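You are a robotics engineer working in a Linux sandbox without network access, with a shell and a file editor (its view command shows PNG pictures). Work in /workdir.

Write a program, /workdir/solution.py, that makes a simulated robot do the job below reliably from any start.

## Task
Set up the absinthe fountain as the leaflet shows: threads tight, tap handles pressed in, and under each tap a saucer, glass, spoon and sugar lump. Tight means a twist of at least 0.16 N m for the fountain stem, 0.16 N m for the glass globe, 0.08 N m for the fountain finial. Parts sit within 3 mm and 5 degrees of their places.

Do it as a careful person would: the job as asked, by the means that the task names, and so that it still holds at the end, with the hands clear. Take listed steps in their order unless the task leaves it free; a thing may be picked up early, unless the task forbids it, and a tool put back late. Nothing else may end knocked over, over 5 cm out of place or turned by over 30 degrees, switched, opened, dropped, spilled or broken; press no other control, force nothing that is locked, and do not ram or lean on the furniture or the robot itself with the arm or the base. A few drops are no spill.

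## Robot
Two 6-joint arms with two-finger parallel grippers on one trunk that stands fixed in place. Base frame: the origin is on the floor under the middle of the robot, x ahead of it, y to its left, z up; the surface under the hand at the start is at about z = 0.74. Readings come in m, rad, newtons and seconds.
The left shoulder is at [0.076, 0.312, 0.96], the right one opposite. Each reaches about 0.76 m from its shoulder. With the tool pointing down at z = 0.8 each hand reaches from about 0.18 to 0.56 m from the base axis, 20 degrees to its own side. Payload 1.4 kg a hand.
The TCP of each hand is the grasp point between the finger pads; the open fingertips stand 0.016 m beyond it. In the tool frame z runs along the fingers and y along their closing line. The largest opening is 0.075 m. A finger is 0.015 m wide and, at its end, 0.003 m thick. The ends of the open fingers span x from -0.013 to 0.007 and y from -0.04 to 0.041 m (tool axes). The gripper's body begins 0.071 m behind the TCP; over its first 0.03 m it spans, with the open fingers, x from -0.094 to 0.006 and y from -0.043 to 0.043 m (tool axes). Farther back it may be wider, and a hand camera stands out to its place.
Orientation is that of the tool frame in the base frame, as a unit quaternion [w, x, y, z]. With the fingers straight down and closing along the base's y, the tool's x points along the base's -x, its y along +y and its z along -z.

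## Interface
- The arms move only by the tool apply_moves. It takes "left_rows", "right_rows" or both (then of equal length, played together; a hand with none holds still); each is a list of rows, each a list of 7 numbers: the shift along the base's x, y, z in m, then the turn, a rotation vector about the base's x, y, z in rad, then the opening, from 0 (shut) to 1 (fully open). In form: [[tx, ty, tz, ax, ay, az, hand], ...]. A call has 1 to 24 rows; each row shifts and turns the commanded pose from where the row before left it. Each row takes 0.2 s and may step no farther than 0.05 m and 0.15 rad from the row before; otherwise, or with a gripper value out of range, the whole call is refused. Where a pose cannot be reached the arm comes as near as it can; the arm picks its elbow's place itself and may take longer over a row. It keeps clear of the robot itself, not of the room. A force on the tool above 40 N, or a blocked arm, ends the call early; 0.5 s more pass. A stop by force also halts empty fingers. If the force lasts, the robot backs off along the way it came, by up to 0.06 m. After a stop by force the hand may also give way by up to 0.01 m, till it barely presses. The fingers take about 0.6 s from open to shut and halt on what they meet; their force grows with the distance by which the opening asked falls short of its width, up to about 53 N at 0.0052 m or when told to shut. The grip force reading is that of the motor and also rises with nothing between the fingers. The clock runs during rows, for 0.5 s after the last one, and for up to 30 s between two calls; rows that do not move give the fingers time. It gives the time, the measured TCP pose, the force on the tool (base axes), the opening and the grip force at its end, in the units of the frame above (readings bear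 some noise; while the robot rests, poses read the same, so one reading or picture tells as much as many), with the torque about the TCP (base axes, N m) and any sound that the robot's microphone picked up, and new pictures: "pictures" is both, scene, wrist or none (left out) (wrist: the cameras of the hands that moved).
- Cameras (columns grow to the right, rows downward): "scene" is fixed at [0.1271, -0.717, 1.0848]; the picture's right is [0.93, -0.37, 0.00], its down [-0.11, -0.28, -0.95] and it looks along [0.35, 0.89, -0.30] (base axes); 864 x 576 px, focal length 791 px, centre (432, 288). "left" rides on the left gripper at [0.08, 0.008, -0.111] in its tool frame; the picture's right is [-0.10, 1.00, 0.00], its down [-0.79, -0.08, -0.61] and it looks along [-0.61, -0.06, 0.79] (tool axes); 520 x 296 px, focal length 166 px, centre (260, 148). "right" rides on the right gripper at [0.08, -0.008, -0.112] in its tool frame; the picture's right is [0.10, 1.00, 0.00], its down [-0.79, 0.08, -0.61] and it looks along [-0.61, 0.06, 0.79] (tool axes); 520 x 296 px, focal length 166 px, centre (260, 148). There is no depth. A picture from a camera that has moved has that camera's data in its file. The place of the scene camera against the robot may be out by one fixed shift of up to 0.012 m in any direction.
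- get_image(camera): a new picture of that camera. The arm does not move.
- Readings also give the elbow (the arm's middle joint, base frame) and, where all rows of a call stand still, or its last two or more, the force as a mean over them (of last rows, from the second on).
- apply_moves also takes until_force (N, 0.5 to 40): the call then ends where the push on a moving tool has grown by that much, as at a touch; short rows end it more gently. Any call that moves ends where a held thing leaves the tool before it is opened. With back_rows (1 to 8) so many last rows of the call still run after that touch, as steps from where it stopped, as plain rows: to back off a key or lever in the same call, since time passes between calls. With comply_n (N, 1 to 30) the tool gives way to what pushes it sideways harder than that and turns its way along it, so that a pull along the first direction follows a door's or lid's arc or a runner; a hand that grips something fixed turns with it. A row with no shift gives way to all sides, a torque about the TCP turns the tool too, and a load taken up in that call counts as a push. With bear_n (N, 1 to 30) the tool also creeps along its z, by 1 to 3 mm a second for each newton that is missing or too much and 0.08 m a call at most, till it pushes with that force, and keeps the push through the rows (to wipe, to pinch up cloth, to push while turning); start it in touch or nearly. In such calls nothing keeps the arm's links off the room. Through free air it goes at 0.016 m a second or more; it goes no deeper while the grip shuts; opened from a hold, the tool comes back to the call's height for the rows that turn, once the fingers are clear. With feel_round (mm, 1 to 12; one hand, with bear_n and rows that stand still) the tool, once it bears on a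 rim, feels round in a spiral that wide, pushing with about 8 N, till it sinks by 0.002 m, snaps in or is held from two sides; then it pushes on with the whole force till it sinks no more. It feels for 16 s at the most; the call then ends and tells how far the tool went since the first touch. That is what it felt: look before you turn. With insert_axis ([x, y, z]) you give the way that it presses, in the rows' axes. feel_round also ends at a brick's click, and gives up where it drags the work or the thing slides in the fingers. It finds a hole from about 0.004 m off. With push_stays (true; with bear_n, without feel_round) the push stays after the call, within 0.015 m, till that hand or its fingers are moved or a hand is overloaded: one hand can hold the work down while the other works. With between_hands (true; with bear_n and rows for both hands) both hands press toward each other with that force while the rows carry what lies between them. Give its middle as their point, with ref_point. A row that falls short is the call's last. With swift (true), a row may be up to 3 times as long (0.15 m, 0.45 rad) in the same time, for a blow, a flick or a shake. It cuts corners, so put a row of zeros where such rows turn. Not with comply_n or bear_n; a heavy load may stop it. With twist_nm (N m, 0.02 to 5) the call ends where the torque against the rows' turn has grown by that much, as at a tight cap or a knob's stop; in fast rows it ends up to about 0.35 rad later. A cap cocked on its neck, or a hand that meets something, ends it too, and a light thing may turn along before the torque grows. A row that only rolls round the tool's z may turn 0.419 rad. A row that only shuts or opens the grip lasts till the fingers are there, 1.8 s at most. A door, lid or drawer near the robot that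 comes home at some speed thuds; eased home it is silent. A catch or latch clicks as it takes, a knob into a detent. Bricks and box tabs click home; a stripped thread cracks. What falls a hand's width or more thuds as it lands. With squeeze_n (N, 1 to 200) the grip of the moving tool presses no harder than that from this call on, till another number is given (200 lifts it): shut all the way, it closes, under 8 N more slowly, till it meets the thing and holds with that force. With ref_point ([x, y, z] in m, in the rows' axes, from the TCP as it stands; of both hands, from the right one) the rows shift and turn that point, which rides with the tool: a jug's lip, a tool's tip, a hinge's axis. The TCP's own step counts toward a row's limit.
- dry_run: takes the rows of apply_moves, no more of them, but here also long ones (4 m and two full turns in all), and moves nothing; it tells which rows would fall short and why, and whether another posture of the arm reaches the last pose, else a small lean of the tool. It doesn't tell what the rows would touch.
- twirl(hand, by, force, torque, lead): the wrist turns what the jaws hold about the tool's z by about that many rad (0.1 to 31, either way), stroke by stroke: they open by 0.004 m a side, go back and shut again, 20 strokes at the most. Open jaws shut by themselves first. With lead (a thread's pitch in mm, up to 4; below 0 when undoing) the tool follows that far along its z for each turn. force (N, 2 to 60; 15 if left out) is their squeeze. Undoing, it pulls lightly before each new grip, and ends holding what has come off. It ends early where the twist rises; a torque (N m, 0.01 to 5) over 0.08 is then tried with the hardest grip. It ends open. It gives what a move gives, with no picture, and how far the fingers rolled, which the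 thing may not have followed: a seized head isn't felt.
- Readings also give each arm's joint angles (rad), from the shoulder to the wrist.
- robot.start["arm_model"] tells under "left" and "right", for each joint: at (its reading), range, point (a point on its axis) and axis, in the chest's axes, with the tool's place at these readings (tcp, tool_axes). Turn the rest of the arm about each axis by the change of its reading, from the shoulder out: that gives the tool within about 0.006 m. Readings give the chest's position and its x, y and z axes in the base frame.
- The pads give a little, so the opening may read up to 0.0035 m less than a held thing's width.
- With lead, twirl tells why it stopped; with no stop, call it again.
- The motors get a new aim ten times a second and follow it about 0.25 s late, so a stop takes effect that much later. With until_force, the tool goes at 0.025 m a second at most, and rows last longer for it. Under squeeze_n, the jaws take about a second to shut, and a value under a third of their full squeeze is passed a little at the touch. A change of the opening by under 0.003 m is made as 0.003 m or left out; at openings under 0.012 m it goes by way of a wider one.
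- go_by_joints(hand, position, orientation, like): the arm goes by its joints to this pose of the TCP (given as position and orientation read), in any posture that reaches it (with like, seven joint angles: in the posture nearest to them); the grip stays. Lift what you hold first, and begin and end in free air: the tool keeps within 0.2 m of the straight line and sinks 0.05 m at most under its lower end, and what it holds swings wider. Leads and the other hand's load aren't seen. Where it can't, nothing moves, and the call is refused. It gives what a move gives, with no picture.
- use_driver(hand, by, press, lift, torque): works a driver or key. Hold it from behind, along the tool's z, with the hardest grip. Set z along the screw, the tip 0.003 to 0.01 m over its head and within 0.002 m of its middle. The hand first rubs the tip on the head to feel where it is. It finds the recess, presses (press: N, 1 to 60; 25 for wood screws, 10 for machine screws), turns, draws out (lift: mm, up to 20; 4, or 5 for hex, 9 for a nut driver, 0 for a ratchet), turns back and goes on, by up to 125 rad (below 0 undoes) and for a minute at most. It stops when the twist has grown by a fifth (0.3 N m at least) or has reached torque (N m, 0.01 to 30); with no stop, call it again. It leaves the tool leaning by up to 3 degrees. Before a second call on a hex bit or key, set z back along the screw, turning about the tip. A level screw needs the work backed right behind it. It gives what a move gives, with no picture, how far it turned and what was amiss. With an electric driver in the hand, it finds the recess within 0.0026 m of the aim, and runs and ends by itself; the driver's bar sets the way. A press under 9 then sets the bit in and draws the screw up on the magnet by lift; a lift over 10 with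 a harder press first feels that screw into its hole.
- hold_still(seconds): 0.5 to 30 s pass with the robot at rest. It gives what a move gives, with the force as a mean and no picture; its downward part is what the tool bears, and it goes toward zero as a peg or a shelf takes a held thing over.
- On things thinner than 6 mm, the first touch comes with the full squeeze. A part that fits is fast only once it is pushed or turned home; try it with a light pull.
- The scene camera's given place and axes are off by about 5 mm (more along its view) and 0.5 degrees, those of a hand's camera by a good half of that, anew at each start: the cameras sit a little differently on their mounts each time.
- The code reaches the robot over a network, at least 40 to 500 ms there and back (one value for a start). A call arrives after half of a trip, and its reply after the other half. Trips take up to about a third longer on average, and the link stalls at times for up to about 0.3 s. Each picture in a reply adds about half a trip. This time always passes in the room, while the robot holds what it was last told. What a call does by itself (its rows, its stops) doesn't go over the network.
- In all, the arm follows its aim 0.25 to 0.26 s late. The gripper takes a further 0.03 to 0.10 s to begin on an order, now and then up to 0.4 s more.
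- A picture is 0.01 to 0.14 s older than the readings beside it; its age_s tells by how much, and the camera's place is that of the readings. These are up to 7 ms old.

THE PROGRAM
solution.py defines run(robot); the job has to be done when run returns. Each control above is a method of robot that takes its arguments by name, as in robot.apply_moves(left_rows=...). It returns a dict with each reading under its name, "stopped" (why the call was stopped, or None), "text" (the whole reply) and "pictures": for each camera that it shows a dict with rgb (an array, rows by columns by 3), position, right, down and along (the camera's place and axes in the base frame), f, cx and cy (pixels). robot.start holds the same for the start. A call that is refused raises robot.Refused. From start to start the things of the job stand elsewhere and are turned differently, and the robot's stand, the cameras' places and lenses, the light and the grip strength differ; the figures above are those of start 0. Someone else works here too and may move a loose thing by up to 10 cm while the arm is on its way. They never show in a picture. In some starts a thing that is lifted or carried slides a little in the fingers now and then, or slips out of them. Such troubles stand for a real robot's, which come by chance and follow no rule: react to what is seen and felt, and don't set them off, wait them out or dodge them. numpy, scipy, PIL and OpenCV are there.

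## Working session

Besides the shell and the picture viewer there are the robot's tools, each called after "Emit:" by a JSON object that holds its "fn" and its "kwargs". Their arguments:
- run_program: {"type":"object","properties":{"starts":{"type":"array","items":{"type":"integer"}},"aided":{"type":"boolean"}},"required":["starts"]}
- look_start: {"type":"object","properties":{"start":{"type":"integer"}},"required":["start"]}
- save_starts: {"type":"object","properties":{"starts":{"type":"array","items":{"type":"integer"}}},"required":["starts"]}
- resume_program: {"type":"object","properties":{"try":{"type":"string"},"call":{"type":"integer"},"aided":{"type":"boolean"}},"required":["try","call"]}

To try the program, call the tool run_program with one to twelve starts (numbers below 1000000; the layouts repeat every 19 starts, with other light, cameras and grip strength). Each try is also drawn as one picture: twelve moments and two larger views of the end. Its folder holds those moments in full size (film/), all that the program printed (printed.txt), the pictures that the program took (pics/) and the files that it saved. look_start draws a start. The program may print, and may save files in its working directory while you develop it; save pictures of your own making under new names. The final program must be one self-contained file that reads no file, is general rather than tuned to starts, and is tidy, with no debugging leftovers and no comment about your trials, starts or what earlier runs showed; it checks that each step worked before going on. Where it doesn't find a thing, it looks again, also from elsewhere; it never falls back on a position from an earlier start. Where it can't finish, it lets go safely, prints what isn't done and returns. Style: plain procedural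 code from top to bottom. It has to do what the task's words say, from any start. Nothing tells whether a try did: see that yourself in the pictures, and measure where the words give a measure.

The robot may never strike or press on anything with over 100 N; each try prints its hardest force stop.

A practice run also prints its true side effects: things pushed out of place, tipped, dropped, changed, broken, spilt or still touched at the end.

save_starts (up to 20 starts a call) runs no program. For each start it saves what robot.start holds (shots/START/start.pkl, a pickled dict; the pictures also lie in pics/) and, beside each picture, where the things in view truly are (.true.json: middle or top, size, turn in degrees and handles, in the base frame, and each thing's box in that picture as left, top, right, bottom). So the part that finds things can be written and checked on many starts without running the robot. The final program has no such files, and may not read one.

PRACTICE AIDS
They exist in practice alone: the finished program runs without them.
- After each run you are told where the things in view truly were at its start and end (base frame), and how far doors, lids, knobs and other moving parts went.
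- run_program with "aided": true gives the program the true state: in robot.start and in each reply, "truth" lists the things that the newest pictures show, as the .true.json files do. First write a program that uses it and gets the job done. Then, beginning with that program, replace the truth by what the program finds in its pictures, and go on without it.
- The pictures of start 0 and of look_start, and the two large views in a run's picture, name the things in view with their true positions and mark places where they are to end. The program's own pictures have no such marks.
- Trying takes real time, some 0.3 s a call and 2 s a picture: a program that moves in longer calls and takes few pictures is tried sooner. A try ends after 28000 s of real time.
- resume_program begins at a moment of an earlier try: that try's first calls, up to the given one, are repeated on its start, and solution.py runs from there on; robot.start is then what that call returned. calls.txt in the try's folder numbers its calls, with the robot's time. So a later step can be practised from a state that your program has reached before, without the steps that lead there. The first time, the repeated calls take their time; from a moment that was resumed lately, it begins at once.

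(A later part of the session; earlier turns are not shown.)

Emit:
{"fn": "run_program", "kwargs": {"starts": [80,81,82,83,84,85,86,87,88,89,90,91]}}

```text
start 80: the program ran to its end; ended at 4394 s after 2760 calls; force stops 0; side effects: none; picture: runs/050_start80/film.png
truly, at the start (base frame, m): marble plinth middle [0.45, 0.18, 0.756], turned -90.0 degrees; tap bar middle [0.341, 0.241, 0.777], turned -85.0 degrees; rubber washer middle [0.315, 0.44, 0.757], turned -53.0 degrees; ice guard middle [0.432, -0.213, 0.796], turned 78.0 degrees; fountain lid middle [0.464, -0.113, 0.758], turned -109.0 degrees; bistro saucer middle [0.341, 0.671, 0.75], turned -97.0 degrees; absinthe glass middle [0.608, 0.469, 0.802], turned -120.0 degrees; absinthe spoon middle [0.455, 0.553, 0.753], turned -178.0 degrees; sugar lump middle [0.307, -0.285, 0.752], turned -108.0 degrees; bistro saucer middle [0.498, 0.706, 0.75], turned -65.0 degrees; absinthe glass middle [0.628, 0.684, 0.802], turned 86.0 degrees; absinthe spoon middle [0.458, 0.473, 0.753], turned -178.0 degrees; sugar lump middle [0.305, -0.319, 0.752], turned -78.0 degrees; fountain stem middle [0.628, 0.45, 0.76], turned -100.0 degrees; glass globe middle [0.654, -0.164, 0.797], turned 143.0 degrees; fountain finial middle [0.435, -0.026, 0.751], turned -153.0 degrees
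truly, at the end (base frame, m): marble plinth middle [0.45, 0.18, 0.756], turned -90.0 degrees; tap bar middle [0.45, 0.18, 0.975], turned -89.0 degrees; rubber washer middle [0.45, 0.181, 0.99], turned -96.0 degrees; fountain lid middle [0.45, 0.18, 1.142], turned -72.0 degrees; bistro saucer middle [0.449, 0.061, 0.765], turned -125.0 degrees; absinthe glass middle [0.45, 0.061, 0.822], turned 179.0 degrees; absinthe spoon middle [0.419, 0.298, 0.886], turned -179.0 degrees; sugar lump middle [0.449, 0.299, 0.895], turned -179.0 degrees; bistro saucer middle [0.449, 0.296, 0.765], turned -126.0 degrees; absinthe glass middle [0.448, 0.297, 0.822], turned 58.0 degrees; absinthe spoon middle [0.419, 0.062, 0.886], turned 180.0 degrees; sugar lump middle [0.45, 0.062, 0.895], turned 90.0 degrees; fountain stem middle [0.45, 0.18, 0.88], turned 79.0 degrees; glass globe middle [0.45, 0.18, 1.061], turned 118.0 degrees; fountain finial middle [0.45, 0.18, 1.168], turned -173.0 degrees; tap handle middle [0.449, 0.266, 0.996], turned 91.0 degrees
The fountain is set up.

start 81: the program ran to its end; ended at 3889 s after 2132 calls; force stops 0; side effects: none; picture: runs/050_start81/film.png
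truly, at the start (base frame, m): marble plinth middle [0.481, 0.224, 0.756], turned -90.0 degrees; tap bar middle [0.351, 0.246, 0.777], turned -85.0 degrees; rubber washer middle [0.35, 0.442, 0.757], turned -110.0 degrees; ice guard middle [0.468, -0.293, 0.796], turned 174.0 degrees; fountain lid middle [0.493, -0.024, 0.758], turned -107.0 degrees; bistro saucer middle [0.417, 0.741, 0.75], turned -84.0 degrees; absinthe glass middle [0.665, 0.591, 0.802], turned 6.0 degrees; absinthe spoon middle [0.526, 0.564, 0.753], turned 178.0 degrees; sugar lump middle [0.474, -0.186, 0.752], turned -92.0 degrees; bistro saucer middle [0.547, 0.713, 0.75], turned -97.0 degrees; absinthe glass middle [0.67, 0.727, 0.802], turned 0.0 degrees; absinthe spoon middle [0.523, 0.484, 0.753], turned 178.0 degrees; sugar lump middle [0.482, -0.219, 0.752], turned -62.0 degrees; fountain stem middle [0.718, 0.498, 0.86], turned -155.0 degrees; glass globe middle [0.679, -0.152, 0.797], turned 169.0 degrees; fountain finial middle [0.545, -0.116, 0.751], turned -4.0 degrees
truly, at the end (base frame, m): marble plinth middle [0.466, 0.231, 0.756], turned -96.0 degrees; tap bar middle [0.466, 0.231, 0.975], turned -96.0 degrees; fountain lid middle [0.466, 0.231, 1.142], turned -119.0 degrees; bistro saucer middle [0.477, 0.347, 0.765], turned -133.0 degrees; absinthe glass middle [0.455, 0.111, 0.822], turned -29.0 degrees; absinthe spoon middle [0.422, 0.115, 0.886], turned 174.0 degrees; sugar lump middle [0.479, 0.348, 0.895], turned 85.0 degrees; bistro saucer middle [0.454, 0.112, 0.765], turned -128.0 degrees; absinthe glass middle [0.479, 0.347, 0.822], turned -61.0 degrees; absinthe spoon middle [0.446, 0.351, 0.886], turned 175.0 degrees; sugar lump middle [0.453, 0.113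, 0.895], turned -6.0 degrees; fountain stem middle [0.466, 0.231, 0.88], turned -175.0 degrees; glass globe middle [0.466, 0.231, 1.061], turned -129.0 degrees; fountain finial middle [0.466, 0.231, 1.168], turned 96.0 degrees; tap handle middle [0.456, 0.145, 0.996], turned 83.0 degrees; service coupe middle [0.4, -0.55, 0.799], turned -90.0 degrees
The fountain is set up.

start 82: the program ran to its end; ended at 4472 s after 2651 calls; force stops 0; side effects: none; picture: runs/050_start82/film.png
truly, at the start (base frame, m): marble plinth middle [0.428, 0.261, 0.756], turned -89.0 degrees; tap bar middle [0.32, 0.272, 0.777], turned -88.0 degrees; rubber washer middle [0.312, 0.476, 0.757], turned -101.0 degrees; ice guard middle [0.485, -0.05, 0.796], turned 23.0 degrees; fountain lid middle [0.489, -0.145, 0.758], turned -9.0 degrees; bistro saucer middle [0.302, 0.702, 0.75], turned 97.0 degrees; absinthe glass middle [0.59, 0.603, 0.802], turned 105.0 degrees; absinthe spoon middle [0.447, 0.585, 0.753], turned 178.0 degrees; sugar lump middle [0.323, -0.24, 0.752], turned -80.0 degrees; bistro saucer middle [0.49, 0.738, 0.75], turned -104.0 degrees; absinthe glass middle [0.643, 0.713, 0.802], turned 162.0 degrees; absinthe spoon middle [0.444, 0.505, 0.753], turned 178.0 degrees; sugar lump middle [0.338, -0.27, 0.752], turned -50.0 degrees; fountain stem middle [0.633, 0.492, 0.86], turned -97.0 degrees; glass globe middle [0.607, -0.061, 0.81], turned -87.0 degrees; fountain finial middle [0.556, -0.268, 0.751], turned 1.0 degrees
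truly, at the end (base frame, m): marble plinth middle [0.427, 0.261, 0.756], turned -89.0 degrees; tap bar middle [0.428, 0.26, 0.975], turned -91.0 degrees; rubber washer middle [0.428, 0.261, 0.99], turned -139.0 degrees; fountain lid middle [0.427, 0.262, 1.142], turned 46.0 degrees; bistro saucer middle [0.428, 0.143, 0.765], turned 33.0 degrees; absinthe glass middle [0.429, 0.143, 0.822], turned 128.0 degrees; absinthe spoon middle [0.396, 0.143, 0.886], turned -180.0 degrees; sugar lump middle [0.426, 0.38, 0.895], turned 90.0 degrees; bistro saucer middle [0.425, 0.379, 0.765], turned -139.0 degrees; absinthe glass middle [0.426, 0.379, 0.822], turned 106.0 degrees; absinthe spoon middle [0.394, 0.378, 0.886], turned -180.0 degrees; sugar lump middle [0.428, 0.143, 0.895], turned 91.0 degrees; fountain stem middle [0.427, 0.261, 0.88], turned -117.0 degrees; glass globe middle [0.427, 0.261, 1.061], turned -50.0 degrees; fountain finial middle [0.427, 0.262, 1.168], turned 161.0 degrees; tap handle middle [0.426, 0.175, 0.996], turned 90.0 degrees
The fountain is set up.

start 83: the program ran to its end; ended at 6158 s after 3326 calls; force stops 0; side effects: none; picture: runs/050_start83/film.png
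truly, at the start (base frame, m): marble plinth middle [0.377, 0.149, 0.756], turned -89.0 degrees; tap bar middle [0.269, 0.203, 0.777], turned -88.0 degrees; rubber washer middle [0.281, 0.442, 0.757], turned -88.0 degrees; ice guard middle [0.379, -0.206, 0.796], turned 140.0 degrees; fountain lid middle [0.403, -0.087, 0.758], turned -84.0 degrees; bistro saucer middle [0.298, 0.659, 0.75], turned 92.0 degrees; absinthe glass middle [0.596, 0.569, 0.802], turned -106.0 degrees; absinthe spoon middle [0.411, 0.517, 0.753], turned 179.0 degrees; sugar lump middle [0.272, -0.257, 0.752], turned -116.0 degrees; bistro saucer middle [0.444, 0.69, 0.75], turned -81.0 degrees; absinthe glass middle [0.584, 0.676, 0.802], turned -91.0 degrees; absinthe spoon middle [0.409, 0.437, 0.753], turned 179.0 degrees; sugar lump middle [0.266, -0.29, 0.752], turned -86.0 degrees; fountain stem middle [0.619, 0.447, 0.86], turned -122.0 degrees; glass globe middle [0.525, -0.212, 0.797], turned 170.0 degrees; fountain finial middle [0.627, -0.338, 0.751], turned -2.0 degrees
truly, at the end (base frame, m): marble plinth middle [0.377, 0.149, 0.756], turned -89.0 degrees; tap bar middle [0.377, 0.148, 0.975], turned -89.0 degrees; rubber washer middle [0.377, 0.148, 0.99], turned -174.0 degrees; fountain lid middle [0.377, 0.15, 1.142], turned 113.0 degrees; bistro saucer middle [0.378, 0.03, 0.765], turned -56.0 degrees; absinthe glass middle [0.373, 0.268, 0.822], turned -166.0 degrees; absinthe spoon middle [0.346, 0.029, 0.886], turned -179.0 degrees; sugar lump middle [0.375, 0.268, 0.895], turned -89.0 degrees; bistro saucer middle [0.375, 0.269, 0.765], turned -154.0 degrees; absinthe glass middle [0.378, 0.029, 0.822], turned -106.0 degrees; absinthe spoon middle [0.343,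 0.268, 0.886], turned -179.0 degrees; sugar lump middle [0.379, 0.03, 0.895], turned 92.0 degrees; fountain stem middle [0.377, 0.149, 0.88], turned -145.0 degrees; glass globe middle [0.377, 0.149, 1.061], turned -134.0 degrees; fountain finial middle [0.377, 0.15, 1.168], turned 138.0 degrees; tap handle middle [0.379, 0.062, 0.996], turned 91.0 degrees
Not done: handle 1.

start 84: the program ran to its end; ended at 4491 s after 2158 calls; force stops 0; side effects: none; picture: runs/050_start84/film.png
truly, at the start (base frame, m): marble plinth middle [0.433, 0.307, 0.756], turned -93.0 degrees; tap bar middle [0.317, 0.251, 0.777], turned -91.0 degrees; rubber washer middle [0.308, 0.455, 0.757], turned -95.0 degrees; ice guard middle [0.601, -0.223, 0.796], turned -130.0 degrees; fountain lid middle [0.418, -0.005, 0.758], turned -23.0 degrees; bistro saucer middle [0.339, 0.783, 0.75], turned -159.0 degrees; absinthe glass middle [0.586, 0.697, 0.802], turned -91.0 degrees; absinthe spoon middle [0.439, 0.642, 0.753], turned -178.0 degrees; sugar lump middle [0.389, -0.139, 0.752], turned -77.0 degrees; bistro saucer middle [0.479, 0.772, 0.75], turned -89.0 degrees; absinthe glass middle [0.617, 0.788, 0.802], turned -1.0 degrees; absinthe spoon middle [0.441, 0.562, 0.753], turned -178.0 degrees; sugar lump middle [0.405, -0.169, 0.752], turned -47.0 degrees; fountain stem middle [0.654, 0.538, 0.76], turned -114.0 degrees; glass globe middle [0.633, -0.005, 0.81], turned -93.0 degrees; fountain finial middle [0.529, -0.046, 0.751], turned -145.0 degrees
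truly, at the end (base frame, m): marble plinth middle [0.43, 0.306, 0.756], turned -94.0 degrees; tap bar middle [0.43, 0.307, 0.975], turned -93.0 degrees; fountain lid middle [0.429, 0.306, 1.142], turned -32.0 degrees; bistro saucer middle [0.421, 0.19, 0.765], turned 107.0 degrees; absinthe glass middle [0.421, 0.189, 0.822], turned -137.0 degrees; absinthe spoon middle [0.406, 0.426, 0.886], turned 175.0 degrees; sugar lump middle [0.437, 0.425, 0.895], turned 175.0 degrees; bistro saucer middle [0.438, 0.423, 0.765], turned -153.0 degrees; absinthe glass middle [0.439, 0.424, 0.822], turned -31.0 degrees; absinthe spoon middle [0.388, 0.191, 0.886], turned 175.0 degrees; sugar lump middle [0.42, 0.189, 0.895], turned -5.0 degrees; fountain stem middle [0.43, 0.306, 0.88], turned -154.0 degrees; glass globe middle [0.43, 0.306, 1.061], turned -64.0 degrees; fountain finial middle [0.429, 0.306, 1.168], turned -145.0 degrees; tap handle middle [0.435, 0.392, 0.996], turned 85.0 degrees; tap handle middle [0.425, 0.221, 0.996], turned 86.0 degrees
The fountain is set up.

start 85: the program ran to its end; ended at 1861 s after 1050 calls; force stops 0; side effects: none; picture: runs/050_start85/film.png
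truly, at the start (base frame, m): marble plinth middle [0.428, 0.284, 0.756], turned 89.0 degrees; tap bar middle [0.32, 0.23, 0.777], turned -90.0 degrees; rubber washer middle [0.32, 0.455, 0.757], turned -90.0 degrees; ice guard middle [0.575, -0.257, 0.796], turned -54.0 degrees; fountain lid middle [0.47, -0.016, 0.758], turned -130.0 degrees; bistro saucer middle [0.326, 0.73, 0.75], turned 49.0 degrees; absinthe glass middle [0.612, 0.529, 0.802], turned -97.0 degrees; absinthe spoon middle [0.443, 0.6, 0.753], turned -180.0 degrees; sugar lump middle [0.33, -0.223, 0.752], turned -105.0 degrees; bistro saucer middle [0.485, 0.72, 0.75], turned -90.0 degrees; absinthe glass middle [0.619, 0.685, 0.802], turned -90.0 degrees; absinthe spoon middle [0.443, 0.52, 0.753], turned -180.0 degrees; sugar lump middle [0.33, -0.257, 0.752], turned -75.0 degrees; fountain stem middle [0.616, 0.773, 0.755], turned 31.0 degrees; glass globe middle [0.652, -0.073, 0.797], turned -25.0 degrees; fountain finial middle [0.529, -0.117, 0.751], turned -162.0 degrees
truly, at the end (base frame, m): marble plinth middle [0.428, 0.284, 0.756], turned 89.0 degrees; tap bar middle [0.427, 0.284, 0.975], turned -87.0 degrees; rubber washer middle [0.427, 0.284, 0.99], turned -117.0 degrees; ice guard middle [0.575, -0.257, 0.796], turned -54.0 degrees; fountain lid middle [0.47, -0.016, 0.758], turned -130.0 degrees; bistro saucer middle [0.326, 0.73, 0.75], turned 49.0 degrees; absinthe glass middle [0.612, 0.529, 0.802], turned -97.0 degrees; absinthe spoon middle [0.443, 0.6, 0.753], turned -180.0 degrees; sugar lump middle [0.33, -0.223, 0.752], turned -105.0 degrees; bistro saucer middle [0.485, 0.72, 0.75], turned -90.0 degrees; absinthe glass middle [0.619, 0.685, 0.802], turned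 -90.0 degrees; absinthe spoon middle [0.443, 0.52, 0.753], turned -180.0 degrees; sugar lump middle [0.33, -0.257, 0.752], turned -75.0 degrees; fountain stem middle [0.428, 0.284, 0.88], turned 94.0 degrees; glass globe middle [0.428, 0.284, 1.061], turned 14.0 degrees; fountain finial middle [0.529, -0.117, 0.751], turned -162.0 degrees
Stopped: the handle 2 sits off its place.
Not done: handle 2, guard, finial, lid, saucer 1, saucer 2, glass 1, glass 2, spoon 1, spoon 2, sugar 1, sugar 2.

start 86: the program ran to its end; ended at 5012 s after 2385 calls; force stops 0; side effects: none; picture: runs/050_start86/film.png
truly, at the start (base frame, m): marble plinth middle [0.444, 0.271, 0.756], turned -93.0 degrees; tap bar middle [0.304, 0.215, 0.777], turned -81.0 degrees; rubber washer middle [0.306, 0.407, 0.757], turned -93.0 degrees; ice guard middle [0.579, -0.04, 0.796], turned -151.0 degrees; fountain lid middle [0.531, -0.264, 0.758], turned 89.0 degrees; bistro saucer middle [0.289, 0.728, 0.75], turned -149.0 degrees; absinthe glass middle [0.618, 0.584, 0.802], turned -95.0 degrees; absinthe spoon middle [0.437, 0.597, 0.753], turned 178.0 degrees; sugar lump middle [0.335, -0.271, 0.752], turned -132.0 degrees; bistro saucer middle [0.46, 0.71, 0.75], turned -80.0 degrees; absinthe glass middle [0.638, 0.707, 0.802], turned 4.0 degrees; absinthe spoon middle [0.434, 0.517, 0.753], turned 178.0 degrees; sugar lump middle [0.32, -0.301, 0.752], turned -102.0 degrees; fountain stem middle [0.632, 0.477, 0.76], turned -124.0 degrees; glass globe middle [0.674, -0.231, 0.797], turned -157.0 degrees; fountain finial middle [0.467, -0.06, 0.751], turned -74.0 degrees
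truly, at the end (base frame, m): marble plinth middle [0.444, 0.271, 0.756], turned -93.0 degrees; tap bar middle [0.445, 0.271, 0.975], turned -93.0 degrees; fountain lid middle [0.444, 0.27, 1.142], turned 95.0 degrees; bistro saucer middle [0.448, 0.388, 0.765], turned 109.0 degrees; absinthe glass middle [0.448, 0.388, 0.822], turned -102.0 degrees; absinthe spoon middle [0.415, 0.39, 0.886], turned 177.0 degrees; sugar lump middle [0.448, 0.388, 0.895], turned -94.0 degrees; bistro saucer middle [0.437, 0.152, 0.765], turned -138.0 degrees; absinthe glass middle [0.437, 0.153, 0.822], turned -50.0 degrees; absinthe spoon middle [0.406, 0.155, 0.886], turned 176.0 degrees; sugar lump middle [0.438, 0.153, 0.895], turned -94.0 degrees; fountain stem middle [0.444, 0.271, 0.88], turned 169.0 degrees; glass globe middle [0.444, 0.271, 1.061], turned -111.0 degrees; fountain finial middle [0.444, 0.27, 1.168], turned -176.0 degrees; tap handle middle [0.449, 0.357, 0.996], turned 86.0 degrees; service coupe middle [0.35, -0.55, 0.799], turned -90.0 degrees
The fountain is set up.

start 87: the program ran to its end; ended at 4716 s after 2731 calls; force stops 0; side effects: none; picture: runs/050_start87/film.png
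truly, at the start (base frame, m): marble plinth middle [0.49, 0.243, 0.756], turned -93.0 degrees; tap bar middle [0.362, 0.273, 0.777], turned -89.0 degrees; rubber washer middle [0.367, 0.46, 0.757], turned -84.0 degrees; ice guard middle [0.535, -0.237, 0.796], turned -62.0 degrees; fountain lid middle [0.514, -0.111, 0.758], turned -9.0 degrees; bistro saucer middle [0.392, 0.762, 0.75], turned -178.0 degrees; absinthe glass middle [0.699, 0.625, 0.802], turned 16.0 degrees; absinthe spoon middle [0.481, 0.589, 0.753], turned -173.0 degrees; sugar lump middle [0.399, -0.267, 0.752], turned -111.0 degrees; bistro saucer middle [0.547, 0.727, 0.75], turned -100.0 degrees; absinthe glass middle [0.683, 0.747, 0.802], turned 125.0 degrees; absinthe spoon middle [0.49, 0.51, 0.753], turned -173.0 degrees; sugar lump middle [0.395, -0.301, 0.752], turned -81.0 degrees; fountain stem middle [0.666, 0.485, 0.76], turned -67.0 degrees; glass globe middle [0.668, -0.154, 0.797], turned 123.0 degrees; fountain finial middle [0.361, 0.067, 0.751], turned 95.0 degrees
truly, at the end (base frame, m): marble plinth middle [0.485, 0.245, 0.756], turned -95.0 degrees; tap bar middle [0.484, 0.245, 0.975], turned -97.0 degrees; fountain lid middle [0.484, 0.246, 1.142], turned -75.0 degrees; bistro saucer middle [0.474, 0.127, 0.765], turned 111.0 degrees; absinthe glass middle [0.497, 0.362, 0.822], turned -25.0 degrees; absinthe spoon middle [0.464, 0.366, 0.886], turned 175.0 degrees; sugar lump middle [0.496, 0.363, 0.895], turned 86.0 degrees; bistro saucer middle [0.495, 0.361, 0.765], turned -155.0 degrees; absinthe glass middle [0.475, 0.128, 0.822], turned 110.0 degrees; glass globe middle [0.485, 0.245, 1.061], turned 111.0 degrees; fountain finial middle [0.484, 0.246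, 1.168], turned 54.0 degrees; tap handle middle [0.474, 0.159, 0.996], turned 85.0 degrees; service coupe middle [0.4, -0.55, 0.799], turned -90.0 degrees; washer holder middle [0.367, 0.46, 0.751], turned -84.0 degrees; gold jigger middle [0.375, -0.66, 0.786], turned -90.0 degrees; tap holder middle [0.362, 0.272, 0.761], turned -89.0 degrees
The fountain is set up.

start 88: the program ran to its end; ended at 2095 s after 1243 calls; force stops 0; side effects: none; picture: runs/050_start88/film.png
truly, at the start (base frame, m): marble plinth middle [0.443, 0.315, 0.756], turned -95.0 degrees; tap bar middle [0.307, 0.236, 0.777], turned -85.0 degrees; rubber washer middle [0.316, 0.542, 0.757], turned -76.0 degrees; ice guard middle [0.477, 0.018, 0.796], turned -60.0 degrees; fountain lid middle [0.529, -0.241, 0.758], turned 3.0 degrees; bistro saucer middle [0.328, 0.778, 0.75], turned -99.0 degrees; absinthe glass middle [0.623, 0.646, 0.802], turned -74.0 degrees; absinthe spoon middle [0.445, 0.644, 0.753], turned -160.0 degrees; sugar lump middle [0.318, -0.15, 0.752], turned -110.0 degrees; bistro saucer middle [0.458, 0.781, 0.75], turned -93.0 degrees; absinthe glass middle [0.601, 0.778, 0.802], turned -36.0 degrees; absinthe spoon middle [0.473, 0.569, 0.753], turned -160.0 degrees; sugar lump middle [0.314, -0.184, 0.752], turned -80.0 degrees; fountain stem middle [0.581, 0.545, 0.76], turned -171.0 degrees; glass globe middle [0.599, -0.123, 0.797], turned 170.0 degrees; fountain finial middle [0.414, 0.02, 0.751], turned 82.0 degrees
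truly, at the end (base frame, m): marble plinth middle [0.442, 0.315, 0.756], turned -96.0 degrees; tap bar middle [0.443, 0.316, 0.975], turned -95.0 degrees; ice guard middle [0.44, 0.316, 1.069], turned -20.0 degrees; fountain lid middle [0.572, -0.196, 0.769], turned -120.0 degrees; bistro saucer middle [0.328, 0.778, 0.75], turned -99.0 degrees; absinthe glass middle [0.623, 0.646, 0.802], turned -74.0 degrees; absinthe spoon middle [0.445, 0.644, 0.753], turned -160.0 degrees; sugar lump middle [0.318, -0.15, 0.752], turned -110.0 degrees; bistro saucer middle [0.458, 0.781, 0.75], turned -93.0 degrees; absinthe glass middle [0.601, 0.778, 0.802], turned -36.0 degrees; absinthe spoon middle [0.473, 0.569, 0.753], turned -160.0 degrees; sugar lump middle [0.314, -0.184, 0.752], turned -80.0 degrees; fountain stem middle [0.442, 0.315, 0.88], turned 143.0 degrees; glass globe middle [0.442, 0.315, 1.061], turned -175.0 degrees; fountain finial middle [0.55, -0.183, 0.752], turned 174.0 degrees; tap handle middle [0.45, 0.401, 0.996], turned 84.0 degrees
Stopped: the lid cannot be found.
Not done: finial, lid, saucer 1, saucer 2, glass 1, glass 2, spoon 1, spoon 2, sugar 1, sugar 2.

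start 89: the program ran to its end; ended at 3418 s after 2107 calls; force stops 0; side effects: none; picture: runs/050_start89/film.png
truly, at the start (base frame, m): marble plinth middle [0.388, 0.259, 0.756], turned -88.0 degrees; tap bar middle [0.262, 0.285, 0.777], turned -97.0 degrees; rubber washer middle [0.281, 0.514, 0.757], turned -80.0 degrees; ice guard middle [0.575, -0.282, 0.796], turned -77.0 degrees; fountain lid middle [0.349, 0.025, 0.758], turned 175.0 degrees; bistro saucer middle [0.298, 0.745, 0.75], turned -8.0 degrees; absinthe glass middle [0.566, 0.553, 0.802], turned -144.0 degrees; absinthe spoon middle [0.406, 0.583, 0.753], turned 178.0 degrees; sugar lump middle [0.275, -0.237, 0.752], turned -103.0 degrees; bistro saucer middle [0.445, 0.726, 0.75], turned -82.0 degrees; absinthe glass middle [0.575, 0.779, 0.802], turned 95.0 degrees; absinthe spoon middle [0.403, 0.504, 0.753], turned 178.0 degrees; sugar lump middle [0.276, -0.271, 0.752], turned -73.0 degrees; fountain stem middle [0.559, 0.695, 0.759], turned 27.0 degrees; glass globe middle [0.502, -0.112, 0.797], turned 62.0 degrees; fountain finial middle [0.413, -0.25, 0.751], turned 154.0 degrees
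truly, at the end (base frame, m): marble plinth middle [0.388, 0.259, 0.756], turned -89.0 degrees; tap bar middle [0.388, 0.259, 0.975], turned -89.0 degrees; fountain lid middle [0.389, 0.258, 1.142], turned 173.0 degrees; bistro saucer middle [0.39, 0.14, 0.765], turned -71.0 degrees; absinthe glass middle [0.385, 0.378, 0.822], turned 166.0 degrees; absinthe spoon middle [0.359, 0.14, 0.886], turned -178.0 degrees; sugar lump middle [0.384, 0.375, 0.895], turned 1.0 degrees; bistro saucer middle [0.384, 0.378, 0.765], turned -116.0 degrees; absinthe glass middle [0.391, 0.14, 0.822], turned 57.0 degrees; absinthe spoon middle [0.353, 0.376, 0.886], turned -179.0 degrees; sugar lump middle [0.391, 0.141, 0.895], turned 91.0 degrees; fountain stem middle [0.388, 0.259, 0.88], turned -162.0 degrees; glass globe middle [0.388, 0.259, 1.061], turned 146.0 degrees; fountain finial middle [0.389, 0.258, 1.168], turned -138.0 degrees; tap handle middle [0.387, 0.345, 0.996], turned 91.0 degrees; tap handle middle [0.389, 0.173, 0.996], turned 92.0 degrees
The fountain is set up.

start 90: the program ran to its end; ended at 7312 s after 3443 calls; force stops 0; side effects: none; picture: runs/050_start90/film.png
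truly, at the start (base frame, m): marble plinth middle [0.389, 0.193, 0.756], turned -88.0 degrees; tap bar middle [0.268, 0.233, 0.777], turned -82.0 degrees; rubber washer middle [0.26, 0.42, 0.757], turned -92.0 degrees; ice guard middle [0.458, -0.213, 0.796], turned 141.0 degrees; fountain lid middle [0.39, -0.053, 0.758], turned -151.0 degrees; bistro saucer middle [0.324, 0.696, 0.75], turned -27.0 degrees; absinthe glass middle [0.57, 0.556, 0.802], turned -121.0 degrees; absinthe spoon middle [0.383, 0.534, 0.753], turned -176.0 degrees; sugar lump middle [0.367, -0.321, 0.752], turned -81.0 degrees; bistro saucer middle [0.483, 0.679, 0.75], turned -168.0 degrees; absinthe glass middle [0.612, 0.705, 0.802], turned -55.0 degrees; absinthe spoon middle [0.388, 0.454, 0.753], turned -176.0 degrees; sugar lump middle [0.381, -0.352, 0.752], turned -51.0 degrees; fountain stem middle [0.592, 0.435, 0.76], turned -130.0 degrees; glass globe middle [0.615, -0.187, 0.797], turned 145.0 degrees; fountain finial middle [0.379, -0.258, 0.751], turned 3.0 degrees
truly, at the end (base frame, m): marble plinth middle [0.39, 0.193, 0.756], turned -88.0 degrees; tap bar middle [0.389, 0.193, 0.975], turned -87.0 degrees; rubber washer middle [0.389, 0.193, 0.99], turned -175.0 degrees; fountain lid middle [0.39, 0.192, 1.142], turned -160.0 degrees; bistro saucer middle [0.385, 0.309, 0.765], turned 154.0 degrees; absinthe glass middle [0.394, 0.074, 0.822], turned -153.0 degrees; absinthe spoon middle [0.361, 0.074, 0.886], turned -178.0 degrees; sugar lump middle [0.384, 0.309, 0.895], turned -87.0 degrees; bistro saucer middle [0.395, 0.075, 0.765], turned 148.0 degrees; absinthe glass middle [0.385, 0.308, 0.822], turned -139.0 degrees; absinthe spoon middle [0.352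, 0.307, 0.886], turned -177.0 degrees; sugar lump middle [0.393, 0.074, 0.895], turned 91.0 degrees; fountain stem middle [0.39, 0.193, 0.88], turned 142.0 degrees; glass globe middle [0.39, 0.193, 1.061], turned -1.0 degrees; fountain finial middle [0.39, 0.192, 1.168], turned -68.0 degrees; service coupe middle [0.3, -0.6, 0.799], turned -90.0 degrees
The fountain is set up.

start 91: the program ran to its end; ended at 3628 s after 2249 calls; force stops 0; side effects: none; picture: runs/050_start91/film.png
truly, at the start (base frame, m): marble plinth middle [0.437, 0.319, 0.756], turned -94.0 degrees; tap bar middle [0.299, 0.215, 0.777], turned -92.0 degrees; rubber washer middle [0.303, 0.428, 0.757], turned -66.0 degrees; ice guard middle [0.636, -0.226, 0.796], turned -113.0 degrees; fountain lid middle [0.489, -0.096, 0.758], turned 95.0 degrees; bistro saucer middle [0.363, 0.786, 0.75], turned -97.0 degrees; absinthe glass middle [0.639, 0.63, 0.802], turned -154.0 degrees; absinthe spoon middle [0.422, 0.649, 0.753], turned -167.0 degrees; sugar lump middle [0.329, -0.117, 0.752], turned -116.0 degrees; bistro saucer middle [0.485, 0.77, 0.75], turned -90.0 degrees; absinthe glass middle [0.592, 0.776, 0.802], turned -81.0 degrees; absinthe spoon middle [0.441, 0.571, 0.753], turned -167.0 degrees; sugar lump middle [0.322, -0.15, 0.752], turned -86.0 degrees; fountain stem middle [0.667, 0.533, 0.86], turned -90.0 degrees; glass globe middle [0.666, -0.097, 0.797], turned -141.0 degrees; fountain finial middle [0.437, 0.026, 0.751], turned 75.0 degrees
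truly, at the end (base frame, m): marble plinth middle [0.437, 0.319, 0.756], turned -94.0 degrees; tap bar middle [0.437, 0.318, 0.975], turned -93.0 degrees; rubber washer middle [0.437, 0.318, 0.99], turned -100.0 degrees; fountain lid middle [0.436, 0.32, 1.142], turned 90.0 degrees; bistro saucer middle [0.428, 0.201, 0.765], turned -166.0 degrees; absinthe glass middle [0.429, 0.2, 0.822], turned 166.0 degrees; absinthe spoon middle [0.411, 0.44, 0.886], turned 177.0 degrees; sugar lump middle [0.444, 0.438, 0.895], turned -95.0 degrees; bistro saucer middle [0.443, 0.437, 0.765], turned -147.0 degrees; absinthe glass middle [0.442, 0.437, 0.822], turned -101.0 degrees; absinthe spoon middle [0.397, 0.203, 0.886], turned 176.0 degrees; sugar lump middle [0.428, 0.202, 0.895], turned -94.0 degrees; fountain stem middle [0.437, 0.319, 0.88], turned -94.0 degrees; glass globe middle [0.437, 0.319, 1.061], turned -154.0 degrees; fountain finial middle [0.436, 0.32, 1.168], turned 115.0 degrees; tap handle middle [0.432, 0.233, 0.996], turned 86.0 degrees
The fountain is set up.
```

```bash
cd /workdir; python3 t/sum.py 050 | cut -c1-420; for s in 83 85 88; do echo "== $s"; grep -E "REVIEW|TROUBLE|squared|=====|press|found" runs/050_start$s/log.txt | cut -c1-130 | sed -n '/handle 1/,$p' | grep -vE "glass|spoon|sugar|saucer" | head -42; done
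```

```text
050_start80 gla1> ste> ste T bar was glo> aside {888 globe is not where it was} f.49 glo> {976 a pose is out of right arm's reach} aside glo <1095 blocked> T han1 {1488 handle 1 sits off its place} str> {1522 handle 1 sits off its place} han1 gua> lid> {1734 handle 2 cannot be gripped} f.06 f.07 f.54 han2> han2 {1941 a pose is out of right arm's reach}* gua fin> fin T lid sau1 sau2 gla1 {3420 glass 1 sits off its pla
050_start81 ste T bar was glo T han1> aside han1 {1338 plinth is not where it was} f.51 han2> han2 gua lid> fin T lid sau1 sau2 {2617 saucer 2 is not where it was} f.52 sau2 {2652 glass 1 has been moved} f.40 sau2 {2684 glass 2 has been moved} f.35 sau2 gla1 gla2 spo1 spo2 sug1 sug2> sug2 |3889 end cpu 366
050_start82 ste T bar was glo T han1 {1151 guard has been moved} f.34 han1 {1264 handle 1 sits off its place} han1 han2> han2> han2 gua fin T lid sau1 sau2 gla1 {2658 glass 1 is not where it was} f.43 gla1 gla2 spo1 spo2 sug1 sug2> sug2 {3355 sugar 2 moved in fingers} {3441 sugar 2 sits off its place} sug2 {3592 R:handle 1 sits off its place} str> {3822 R:handle 1 sits off its place} str> {4024 handle 1 sits off its 
050_start83 ste T bar was {709 washer could not be reached} f.03 was glo T han1> han1 han2> han2 {1497 handle 2 sits off its place} han2 {1617 handle 2 sits off its place} str> gua fin T lid sau1 sau2 gla1 {2753 glass 1 moved in fingers} {2854 glass 1 sits off its place} gla1 {2983 glass 1 sits off its place} gla1 gla2 spo1 {3358 spoon 1 sits off its place} spo1 spo2 sug1 {3676 sugar 1 sits off its place} sug1 sug2 {
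050_start84 gla1> ste> ste T bar was glo T han1 han2> han2 gua aside gua fin> fin T lid sau1 sau2 gla1 gla2 spo1 spo2 sug1 sug2 {4026 R:sugar 1 sits off its place} sug1 {4188 sugar 1 sits off its place} sug1 |4491 end cpu 501
050_start85 ste> ste T bar was glo T han1 han2> han2 {1380 handle 2 is not where it was} f.35 han2 {1433 handle 2 was not between fingers} f.33 han2 {1569 handle 2 sits off its place} {1569 handle 2 cannot be gripped} {1635 handle 2 sits off its place} {1635 handle 2 cannot be gripped} {1699 handle 2 sits off its place} {1699 handle 2 cannot be gripped} {1775 handle 2 sits off its place} {1775 handle 2 cannot be grip
050_start86 gla2> ste> <left> {308 stem slipped out of fingers} f.41 ste> ste T bar was glo> {1055 globe lies otherwise than was thou} glo> {1116 lid has been moved} f.54 glo T <left> han1> han1 han2> han2 gua fin T lid sau1 sau2 gla1 gla2 {3400 glass 2 is not where it was} f.44 gla2 spo1 spo2 sug1> sug1 {4022 sugar 1 sits off its place} sug1 sug2> sug2 {4385 R:handle 1 sits off its place} str> {4601 R:handle 1 sits 
050_start87 ste> {243 stem is not where it was} f.98 ste T bar was glo> aside {917 globe moved in fingers}* <left> {960 globe slipped out of fingers} f.45 glo {1024 globe could not be reached} f.45 glo T han1 han2> han2 gua {1762 plinth is not where it was} f.64 fin {2095 finial did not go in} T lid sau1 sau2 gla1 {3029 glass 1 moved in fingers} gla2 {3227 glass 2 sits off its place} gla2 {3350 glass 2 sits off its p
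050_start88 ste> ste T bar was glo T han1> han1 han2> han2 gua fin {1624 finial did not go in}* {1761 finial met something over its seat} aside {1787 lid has been moved} f.24 f.27 f.25 f.24 f.20 f.10 aside |2095 end cpu 301
050_start89 ste> ste T bar was glo T <left> han1 han2> han2 {1439 handle 2 sits off its place} han2 gua> gua fin T lid sau1 sau2 gla1 gla2 spo1 spo2 {2928 spoon 2 sits off its place} spo2 sug1 sug2 |3418 end cpu 385
050_start90 ste> {223 stem is not where it was} f.56 gla1> {340 glass 1 met something over table} aside ste> ste {537 stem met something over its seat} T bar was glo> aside {1280 globe moved in fingers}** aside {1378 globe moved in fingers} aside {1413 guard has been moved} f.40 {1501 globe is not where it was} f.33 glo aside glo {1777 globe did not go in}** aside glo T han1 han2> han2> han2 {2977 handle 2 sits off i
050_start91 ste T bar was glo {763 globe lies otherwise than was thou} glo {906 globe did not go in} T <left> han1> han1 han2> han2 gua> gua fin T lid {2383 lid sits off its place} lid sau1 sau2 gla1 gla2 {2928 glass 2 sits off its place} gla2 spo1 spo2 sug1 sug2 |3628 end cpu 347
== 83
 1203 ===== handle 1 right c3.0 at [ 0.  -2.  20.3] w22/44 p53/54 to [ 374.5 -294.8  748.3] stop
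 1246 ===== handle 1 right c5.0 at [ 0.  -2.  23.5] w22/44 p73/1 to [385.3  54.7 977.9] final
 1333   press 16.1 [-0.5  0.7 -1.3] F[-1.8 -1.9  1.5] M[-0.04, 0.05, 0.06] gap 23.1 grip 26
 1336   squared [ 0.  -0.   0.2] push 0.0 0 [-0.2 -0.1 -1.1] F[-1.1 -0.1  0.2] M[-0.01, 0.02, 0.03] gap 23.1 grip 25
 1341 ===== handle 2 right c4.2 at [ 0.  -2.  21.4] w22/36 p90/89 to [255.1  77.9 750.2] stop
 1391 ===== handle 2 left c10.8 at [ 0.   2.  20.7] w22/44 p67/8 to [386.9 227.9 978.5] final
 1480   press 11.3 [-0.3 -0.2  0.6] F[-1.8  0.1  0.1] M[-0.02, 0.01, -0.03] gap 23.0 grip 26
 1486   press 10.8 [-0.6  0.   0.1] F[-1.1  1.9 -1.1] M[-0.03, -0.02, -0.03] gap 23.0 grip 26
 1492   press 11.5 [-0.3 -0.2  0.3] F[ 1.7 -0.2  0.8] M[0.01, 0.05, -0.04] gap 23.0 grip 27
 1497 TROUBLE the handle 2 sits off its place
 1497 ===== handle 2 left c12.7 at [ 0.   2.  26.8] w22/29 p34/35 to [388.4 228.  979.2] final
 1576   press 16.1 [-0.7  0.3 -0.2] F[-2.4  1.7 -0.4] M[-0.03, -0.09, -0.04] gap 23.2 grip 27
 1580   squared [ 0.  -0.   0.2] push 0.4 1 [-1.4 -0.6  0.7] F[-0.5  0.   0.3] M[-0.1, -0.08, -0.11] gap 23.2 grip 28
 1617 TROUBLE the handle 2 sits off its place
 1617 ===== straighten left c5.0 at [ 0.   2.  27.6] w22/29 p21/21 to [386.2 228.6 975.2]
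 1645   squared [-0.   0.  -1.2] push 0.0 0 [ 0.8  0.2 -0.7] F[-0.5 -0.4 -0.3] M[-0.04, -0.04, 0.02] gap 23.3 grip 26
 1650 ===== guard left c3.0 at [  0.    0.  109.8] w13/21 p34/35 to [ 386.1  143.5 1015.2] final
 1773 ===== finial right c2.6 at [ 0.   0.  16.7] w22/36 p42/49 to [404.7 -93.6 768.4] final
 1850 ===== tighten finial right c3.7 [ 0.   0.  16.4] 18 pitch 75
 2368 ===== lid left c0.4 at [ 0.   0.  45.9] w22/44 p39/38 to [ 387.2  143.2 1119.4] final
 3989 REVIEW the handle 1 sits off its place
 4147 ===== straighten right c1.4 at [ 0.  0. 28.] w5/27 p42/42 to [387.2  57.  974.6]
 4171 TROUBLE the plinth was not between the fingers
 4225   [609] found 0.40 plinth d[-3.3 1.9 -0.3] r[-0. -0.2 1. ] sup [24 45 41 41] [287 252 227 273]
 4254 ===== straighten right c1.5 at [ 0.  0. 27.] w5/27 p-1/-1 to [385.7  56.5 975.6]
 4286   squared [ 0.  -0.   3.5] push 1.8 5 [-1.3  2.6  0.2] F[ 0.1 -1.2 -0.3] M[0.01, 0.05, 0.0] gap 5.3 grip 29
 4690 REVIEW the handle 1 sits off its place
 4806 ===== straighten right c1.2 at [ 0.  0. 27.] w5/27 p-1/-1 to [386.3  55.7 976.7]
 4829   squared [ 0.1 -0.   5.7] push 0.0 0 [-0.6  5.1 -0.6] F[-0.4 -0.1  0.5] M[-0.02, 0.06, 0.01] gap 5.3 grip 29
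 4856 TROUBLE the handle 1 sits off its place
 4856 ===== straighten right c1.5 at [ 0.   0.  28.6] w5/27 p-1/-1 to [386.2  56.8 975.4]
 4890   squared [ 0.  -0.   2.4] push 0.7 2 [0.  3.9 2.2] F[ 1.   1.3 -1.5] M[0.01, 0.02, 0.05] gap 5.1 grip 28
 4894 TROUBLE the handle 1 sits off its place
 4894 ===== handle 1 right c3.5 at [ 0.  0. 27.] w5/27 p-2/-2 to [385.7  56.2 979.5] final
 4962   press 16.1 [ 0.2 -0.1 -0.9] F[0.6 1.  0.7] M[-0.1, 0.05, 0.0] gap 5.3 grip 29
 4965   squared [ 0.  -0.   1.3] push 0.0 0 [-0.5  0.2 -0.8] F[ 0.7 -0.6  0.5] M[-0.19, 0.0, 0.0] gap 5.3 grip 30
 4995 TROUBLE the handle 1 sits off its place
 4995 ===== straighten right c1.3 at [ 0.   0.  28.6] w5/27 p-1/-1 to [386.6  56.7 975. ]
 5021   squared [ 0.1 -0.   4.3] push 0.0 0 [0.9 2.2 0.9] F[-0.3 -0.8  0.5] M[-0.01, 0.07, -0.02] gap 5.2 grip 29
 5713 REVIEW the handle 1 sits off its place
 5875 ===== straighten right c1.3 at [ 0.  0. 27.] w5/27 p-1/-1 to [385.9  55.9 974.8]
 5901   squared [-0.   0.  -0.2] push -1.2 3 [ 1.3  1.7 -1. ] F[-0.1 -0.6  0.5] M[-0.03, 0.0, 0.01] gap 5.3 grip 28
== 85
 1182 ===== handle 1 left c7.0 at [ 0.  2. 26.] w22/44 p84/-8 to [417.8 195.  980.8] final
 1254   press 16.1 [ 0.6  0.1 -1.3] F[ 0.3 -0.4 -2.2] M[0.0, -0.04, 0.07] gap 23.2 grip 28
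 1270   squared [ 0.  -0.   0.9] push -4.0 13 [ 1.9 -0.6 -1. ] F[ 0.  -0.2 -1. ] M[-0.02, 0.02, 0.01] gap 23.2 grip 28
 1307 ===== handle 2 left c4.1 at [ 0.   2.  23.1] w22/44 p50/51 to [347.9 613.2 751.6] stop
 1358 ===== handle 2 left c10.6 at [ 0.   2.  26.2] w22/29 p77/-0 to [421.5 365.5 980.3] final
 1380 TROUBLE the handle 2 is not where it was
 1410   [121] found 0.35 handle 2 d[-2.1 -1.7 1.3] r[-0.4  3.5 -11.3] sup [23 25 29 25] [133  95 110 101]
 1410 ===== handle 2 left c5.8 at [ 0.  -2.  24.5] w22/29 p61/19 to [421.5 365.5 980.3] final
 1433 TROUBLE the handle 2 was not between the fingers
 1458   [125] found 0.33 handle 2 d[-2.6 -0.1 1.6] r[1.2 3.8 3.2] sup [24 32 20 22] [111 124  98 115]
 1458 ===== handle 2 left c7.5 at [ 0.  -2.  24.5] w22/29 p61/19 to [421.5 365.5 980.3] final
 1530   press 16.1 [-1.9 -0.3  0.9] F[-1.4  0.   1.2] M[0.01, 0.03, 0.01] gap 14.8 grip 26
 1535   press 19.6 [-2.7 -0.9 -0.2] F[0.8 0.2 0. ] M[0.0, -0.01, -0.04] gap 14.8 grip 26
 1540   press 20.7 [-1.7 -0.6  0.8] F[-0.7 -0.3  0.7] M[0.03, -0.05, 0.03] gap 14.8 grip 26
 1569 TROUBLE the handle 2 sits off its place
 1569 TROUBLE the handle 2 cannot be gripped
 1635 TROUBLE the handle 2 sits off its place
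 1635 TROUBLE the handle 2 cannot be gripped
 1699 TROUBLE the handle 2 sits off its place
 1699 TROUBLE the handle 2 cannot be gripped
 1775 TROUBLE the handle 2 sits off its place
 1775 TROUBLE the handle 2 cannot be gripped
 1843 TROUBLE the handle 2 sits off its place
== 88
 1107 ===== handle 1 left c3.3 at [ 0.   2.  20.9] w22/36 p61/60 to [274.2 388.1 753.7] stop
 1157 ===== handle 1 left c6.6 at [ 0.  -2.  22.3] w22/29 p54/21 to [427.6 231.  980.1] final
 1222   press 16.1 [-1.4 -0.  -1. ] F[-0.5 -0.2  2.2] M[0.05, 0.14, -0.01] gap 23.2 grip 25
 1230   squared [-0.  0. -0.] push 3.9 5 [-0.2  0.2  0.5] F[ 0.6 -0.4  0.6] M[0.09, 0.1, 0.0] gap 23.2 grip 26
 1235 ===== handle 2 right c1.7 at [ 0.  -2.  21.1] w22/44 p88/86 to [270.2  89.9 753.1] stop
 1282 ===== handle 2 left c5.3 at [ 0.   2.  22.4] w22/44 p77/-2 to [445.  400.3 980.9] final
 1359   press 16.1 [-0.4 -0.6 -0.2] F[ 0.3  0.6 -0.8] M[-0.04, 0.0, 0.01] gap 23.2 grip 26
 1361   squared [ 0.  -0.   0.9] push 0.0 0 [-0.4 -0.3  0.1] F[ 0.3  0.4 -0.3] M[0.0, 0.07, 0.03] gap 23.2 grip 26
 1366 ===== guard left c2.8 at [  0.    0.  109.8] w13/21 p35/35 to [ 441.4  315.  1020.4] final
 1495 ===== finial right c2.2 at [ 0.   0.  18.1] w22/44 p53/38 to [ 521.8 -240.2  768.3] final
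 1624 TROUBLE the finial did not go in
 1725 TROUBLE the finial did not go in
 1761 TROUBLE the finial met something over its seat
 1775 ===== aside finial [ 562.3 -156.8  749.1]
 1787 TROUBLE the lid has been moved
 1816   [196] found 0.24 lid d[4.8 2.9 1.1] r[0.1 0. -0. ] sup [14 13 39 24] [91 82 19 24]
 1816   [197] found 0.27 lid d[2.3 -3.  1.3] r[0.9 -0.5 26.5] sup [16 15 42 25] [123 103  35  49]
 1864   [198] found 0.25 lid d[9. -8.9 3. ] r[0. 0.1 0. ] sup [12 50 13 14 16 42 17 29] [113   9  81  90  51  20  60  25]
 1864   [199] found 0.24 lid d[-1.9 2.4 3. ] r[0.1 0.5 -6.7] sup [12 43 17 14 16 22 18 41] [133  17 102 116 107  40  93  36]
 2045   [200] found 0.20 lid d[10. -6.8 4.3] r[0.  0.3 -0. ] sup [13 14 11 37 11 15  8 41] [109  42  78  12  96  91  68  25]
 2045   [201] found 0.10 lid d[0.8 -2.9 -5.4] r[-0.5 -0.7 -0. ] sup [20 21 20 22 21 23 20 20] [122 112 101  95  92  93  82  55]
 2079 ===== aside finial [ 527.7 -191.5  749.6]
```

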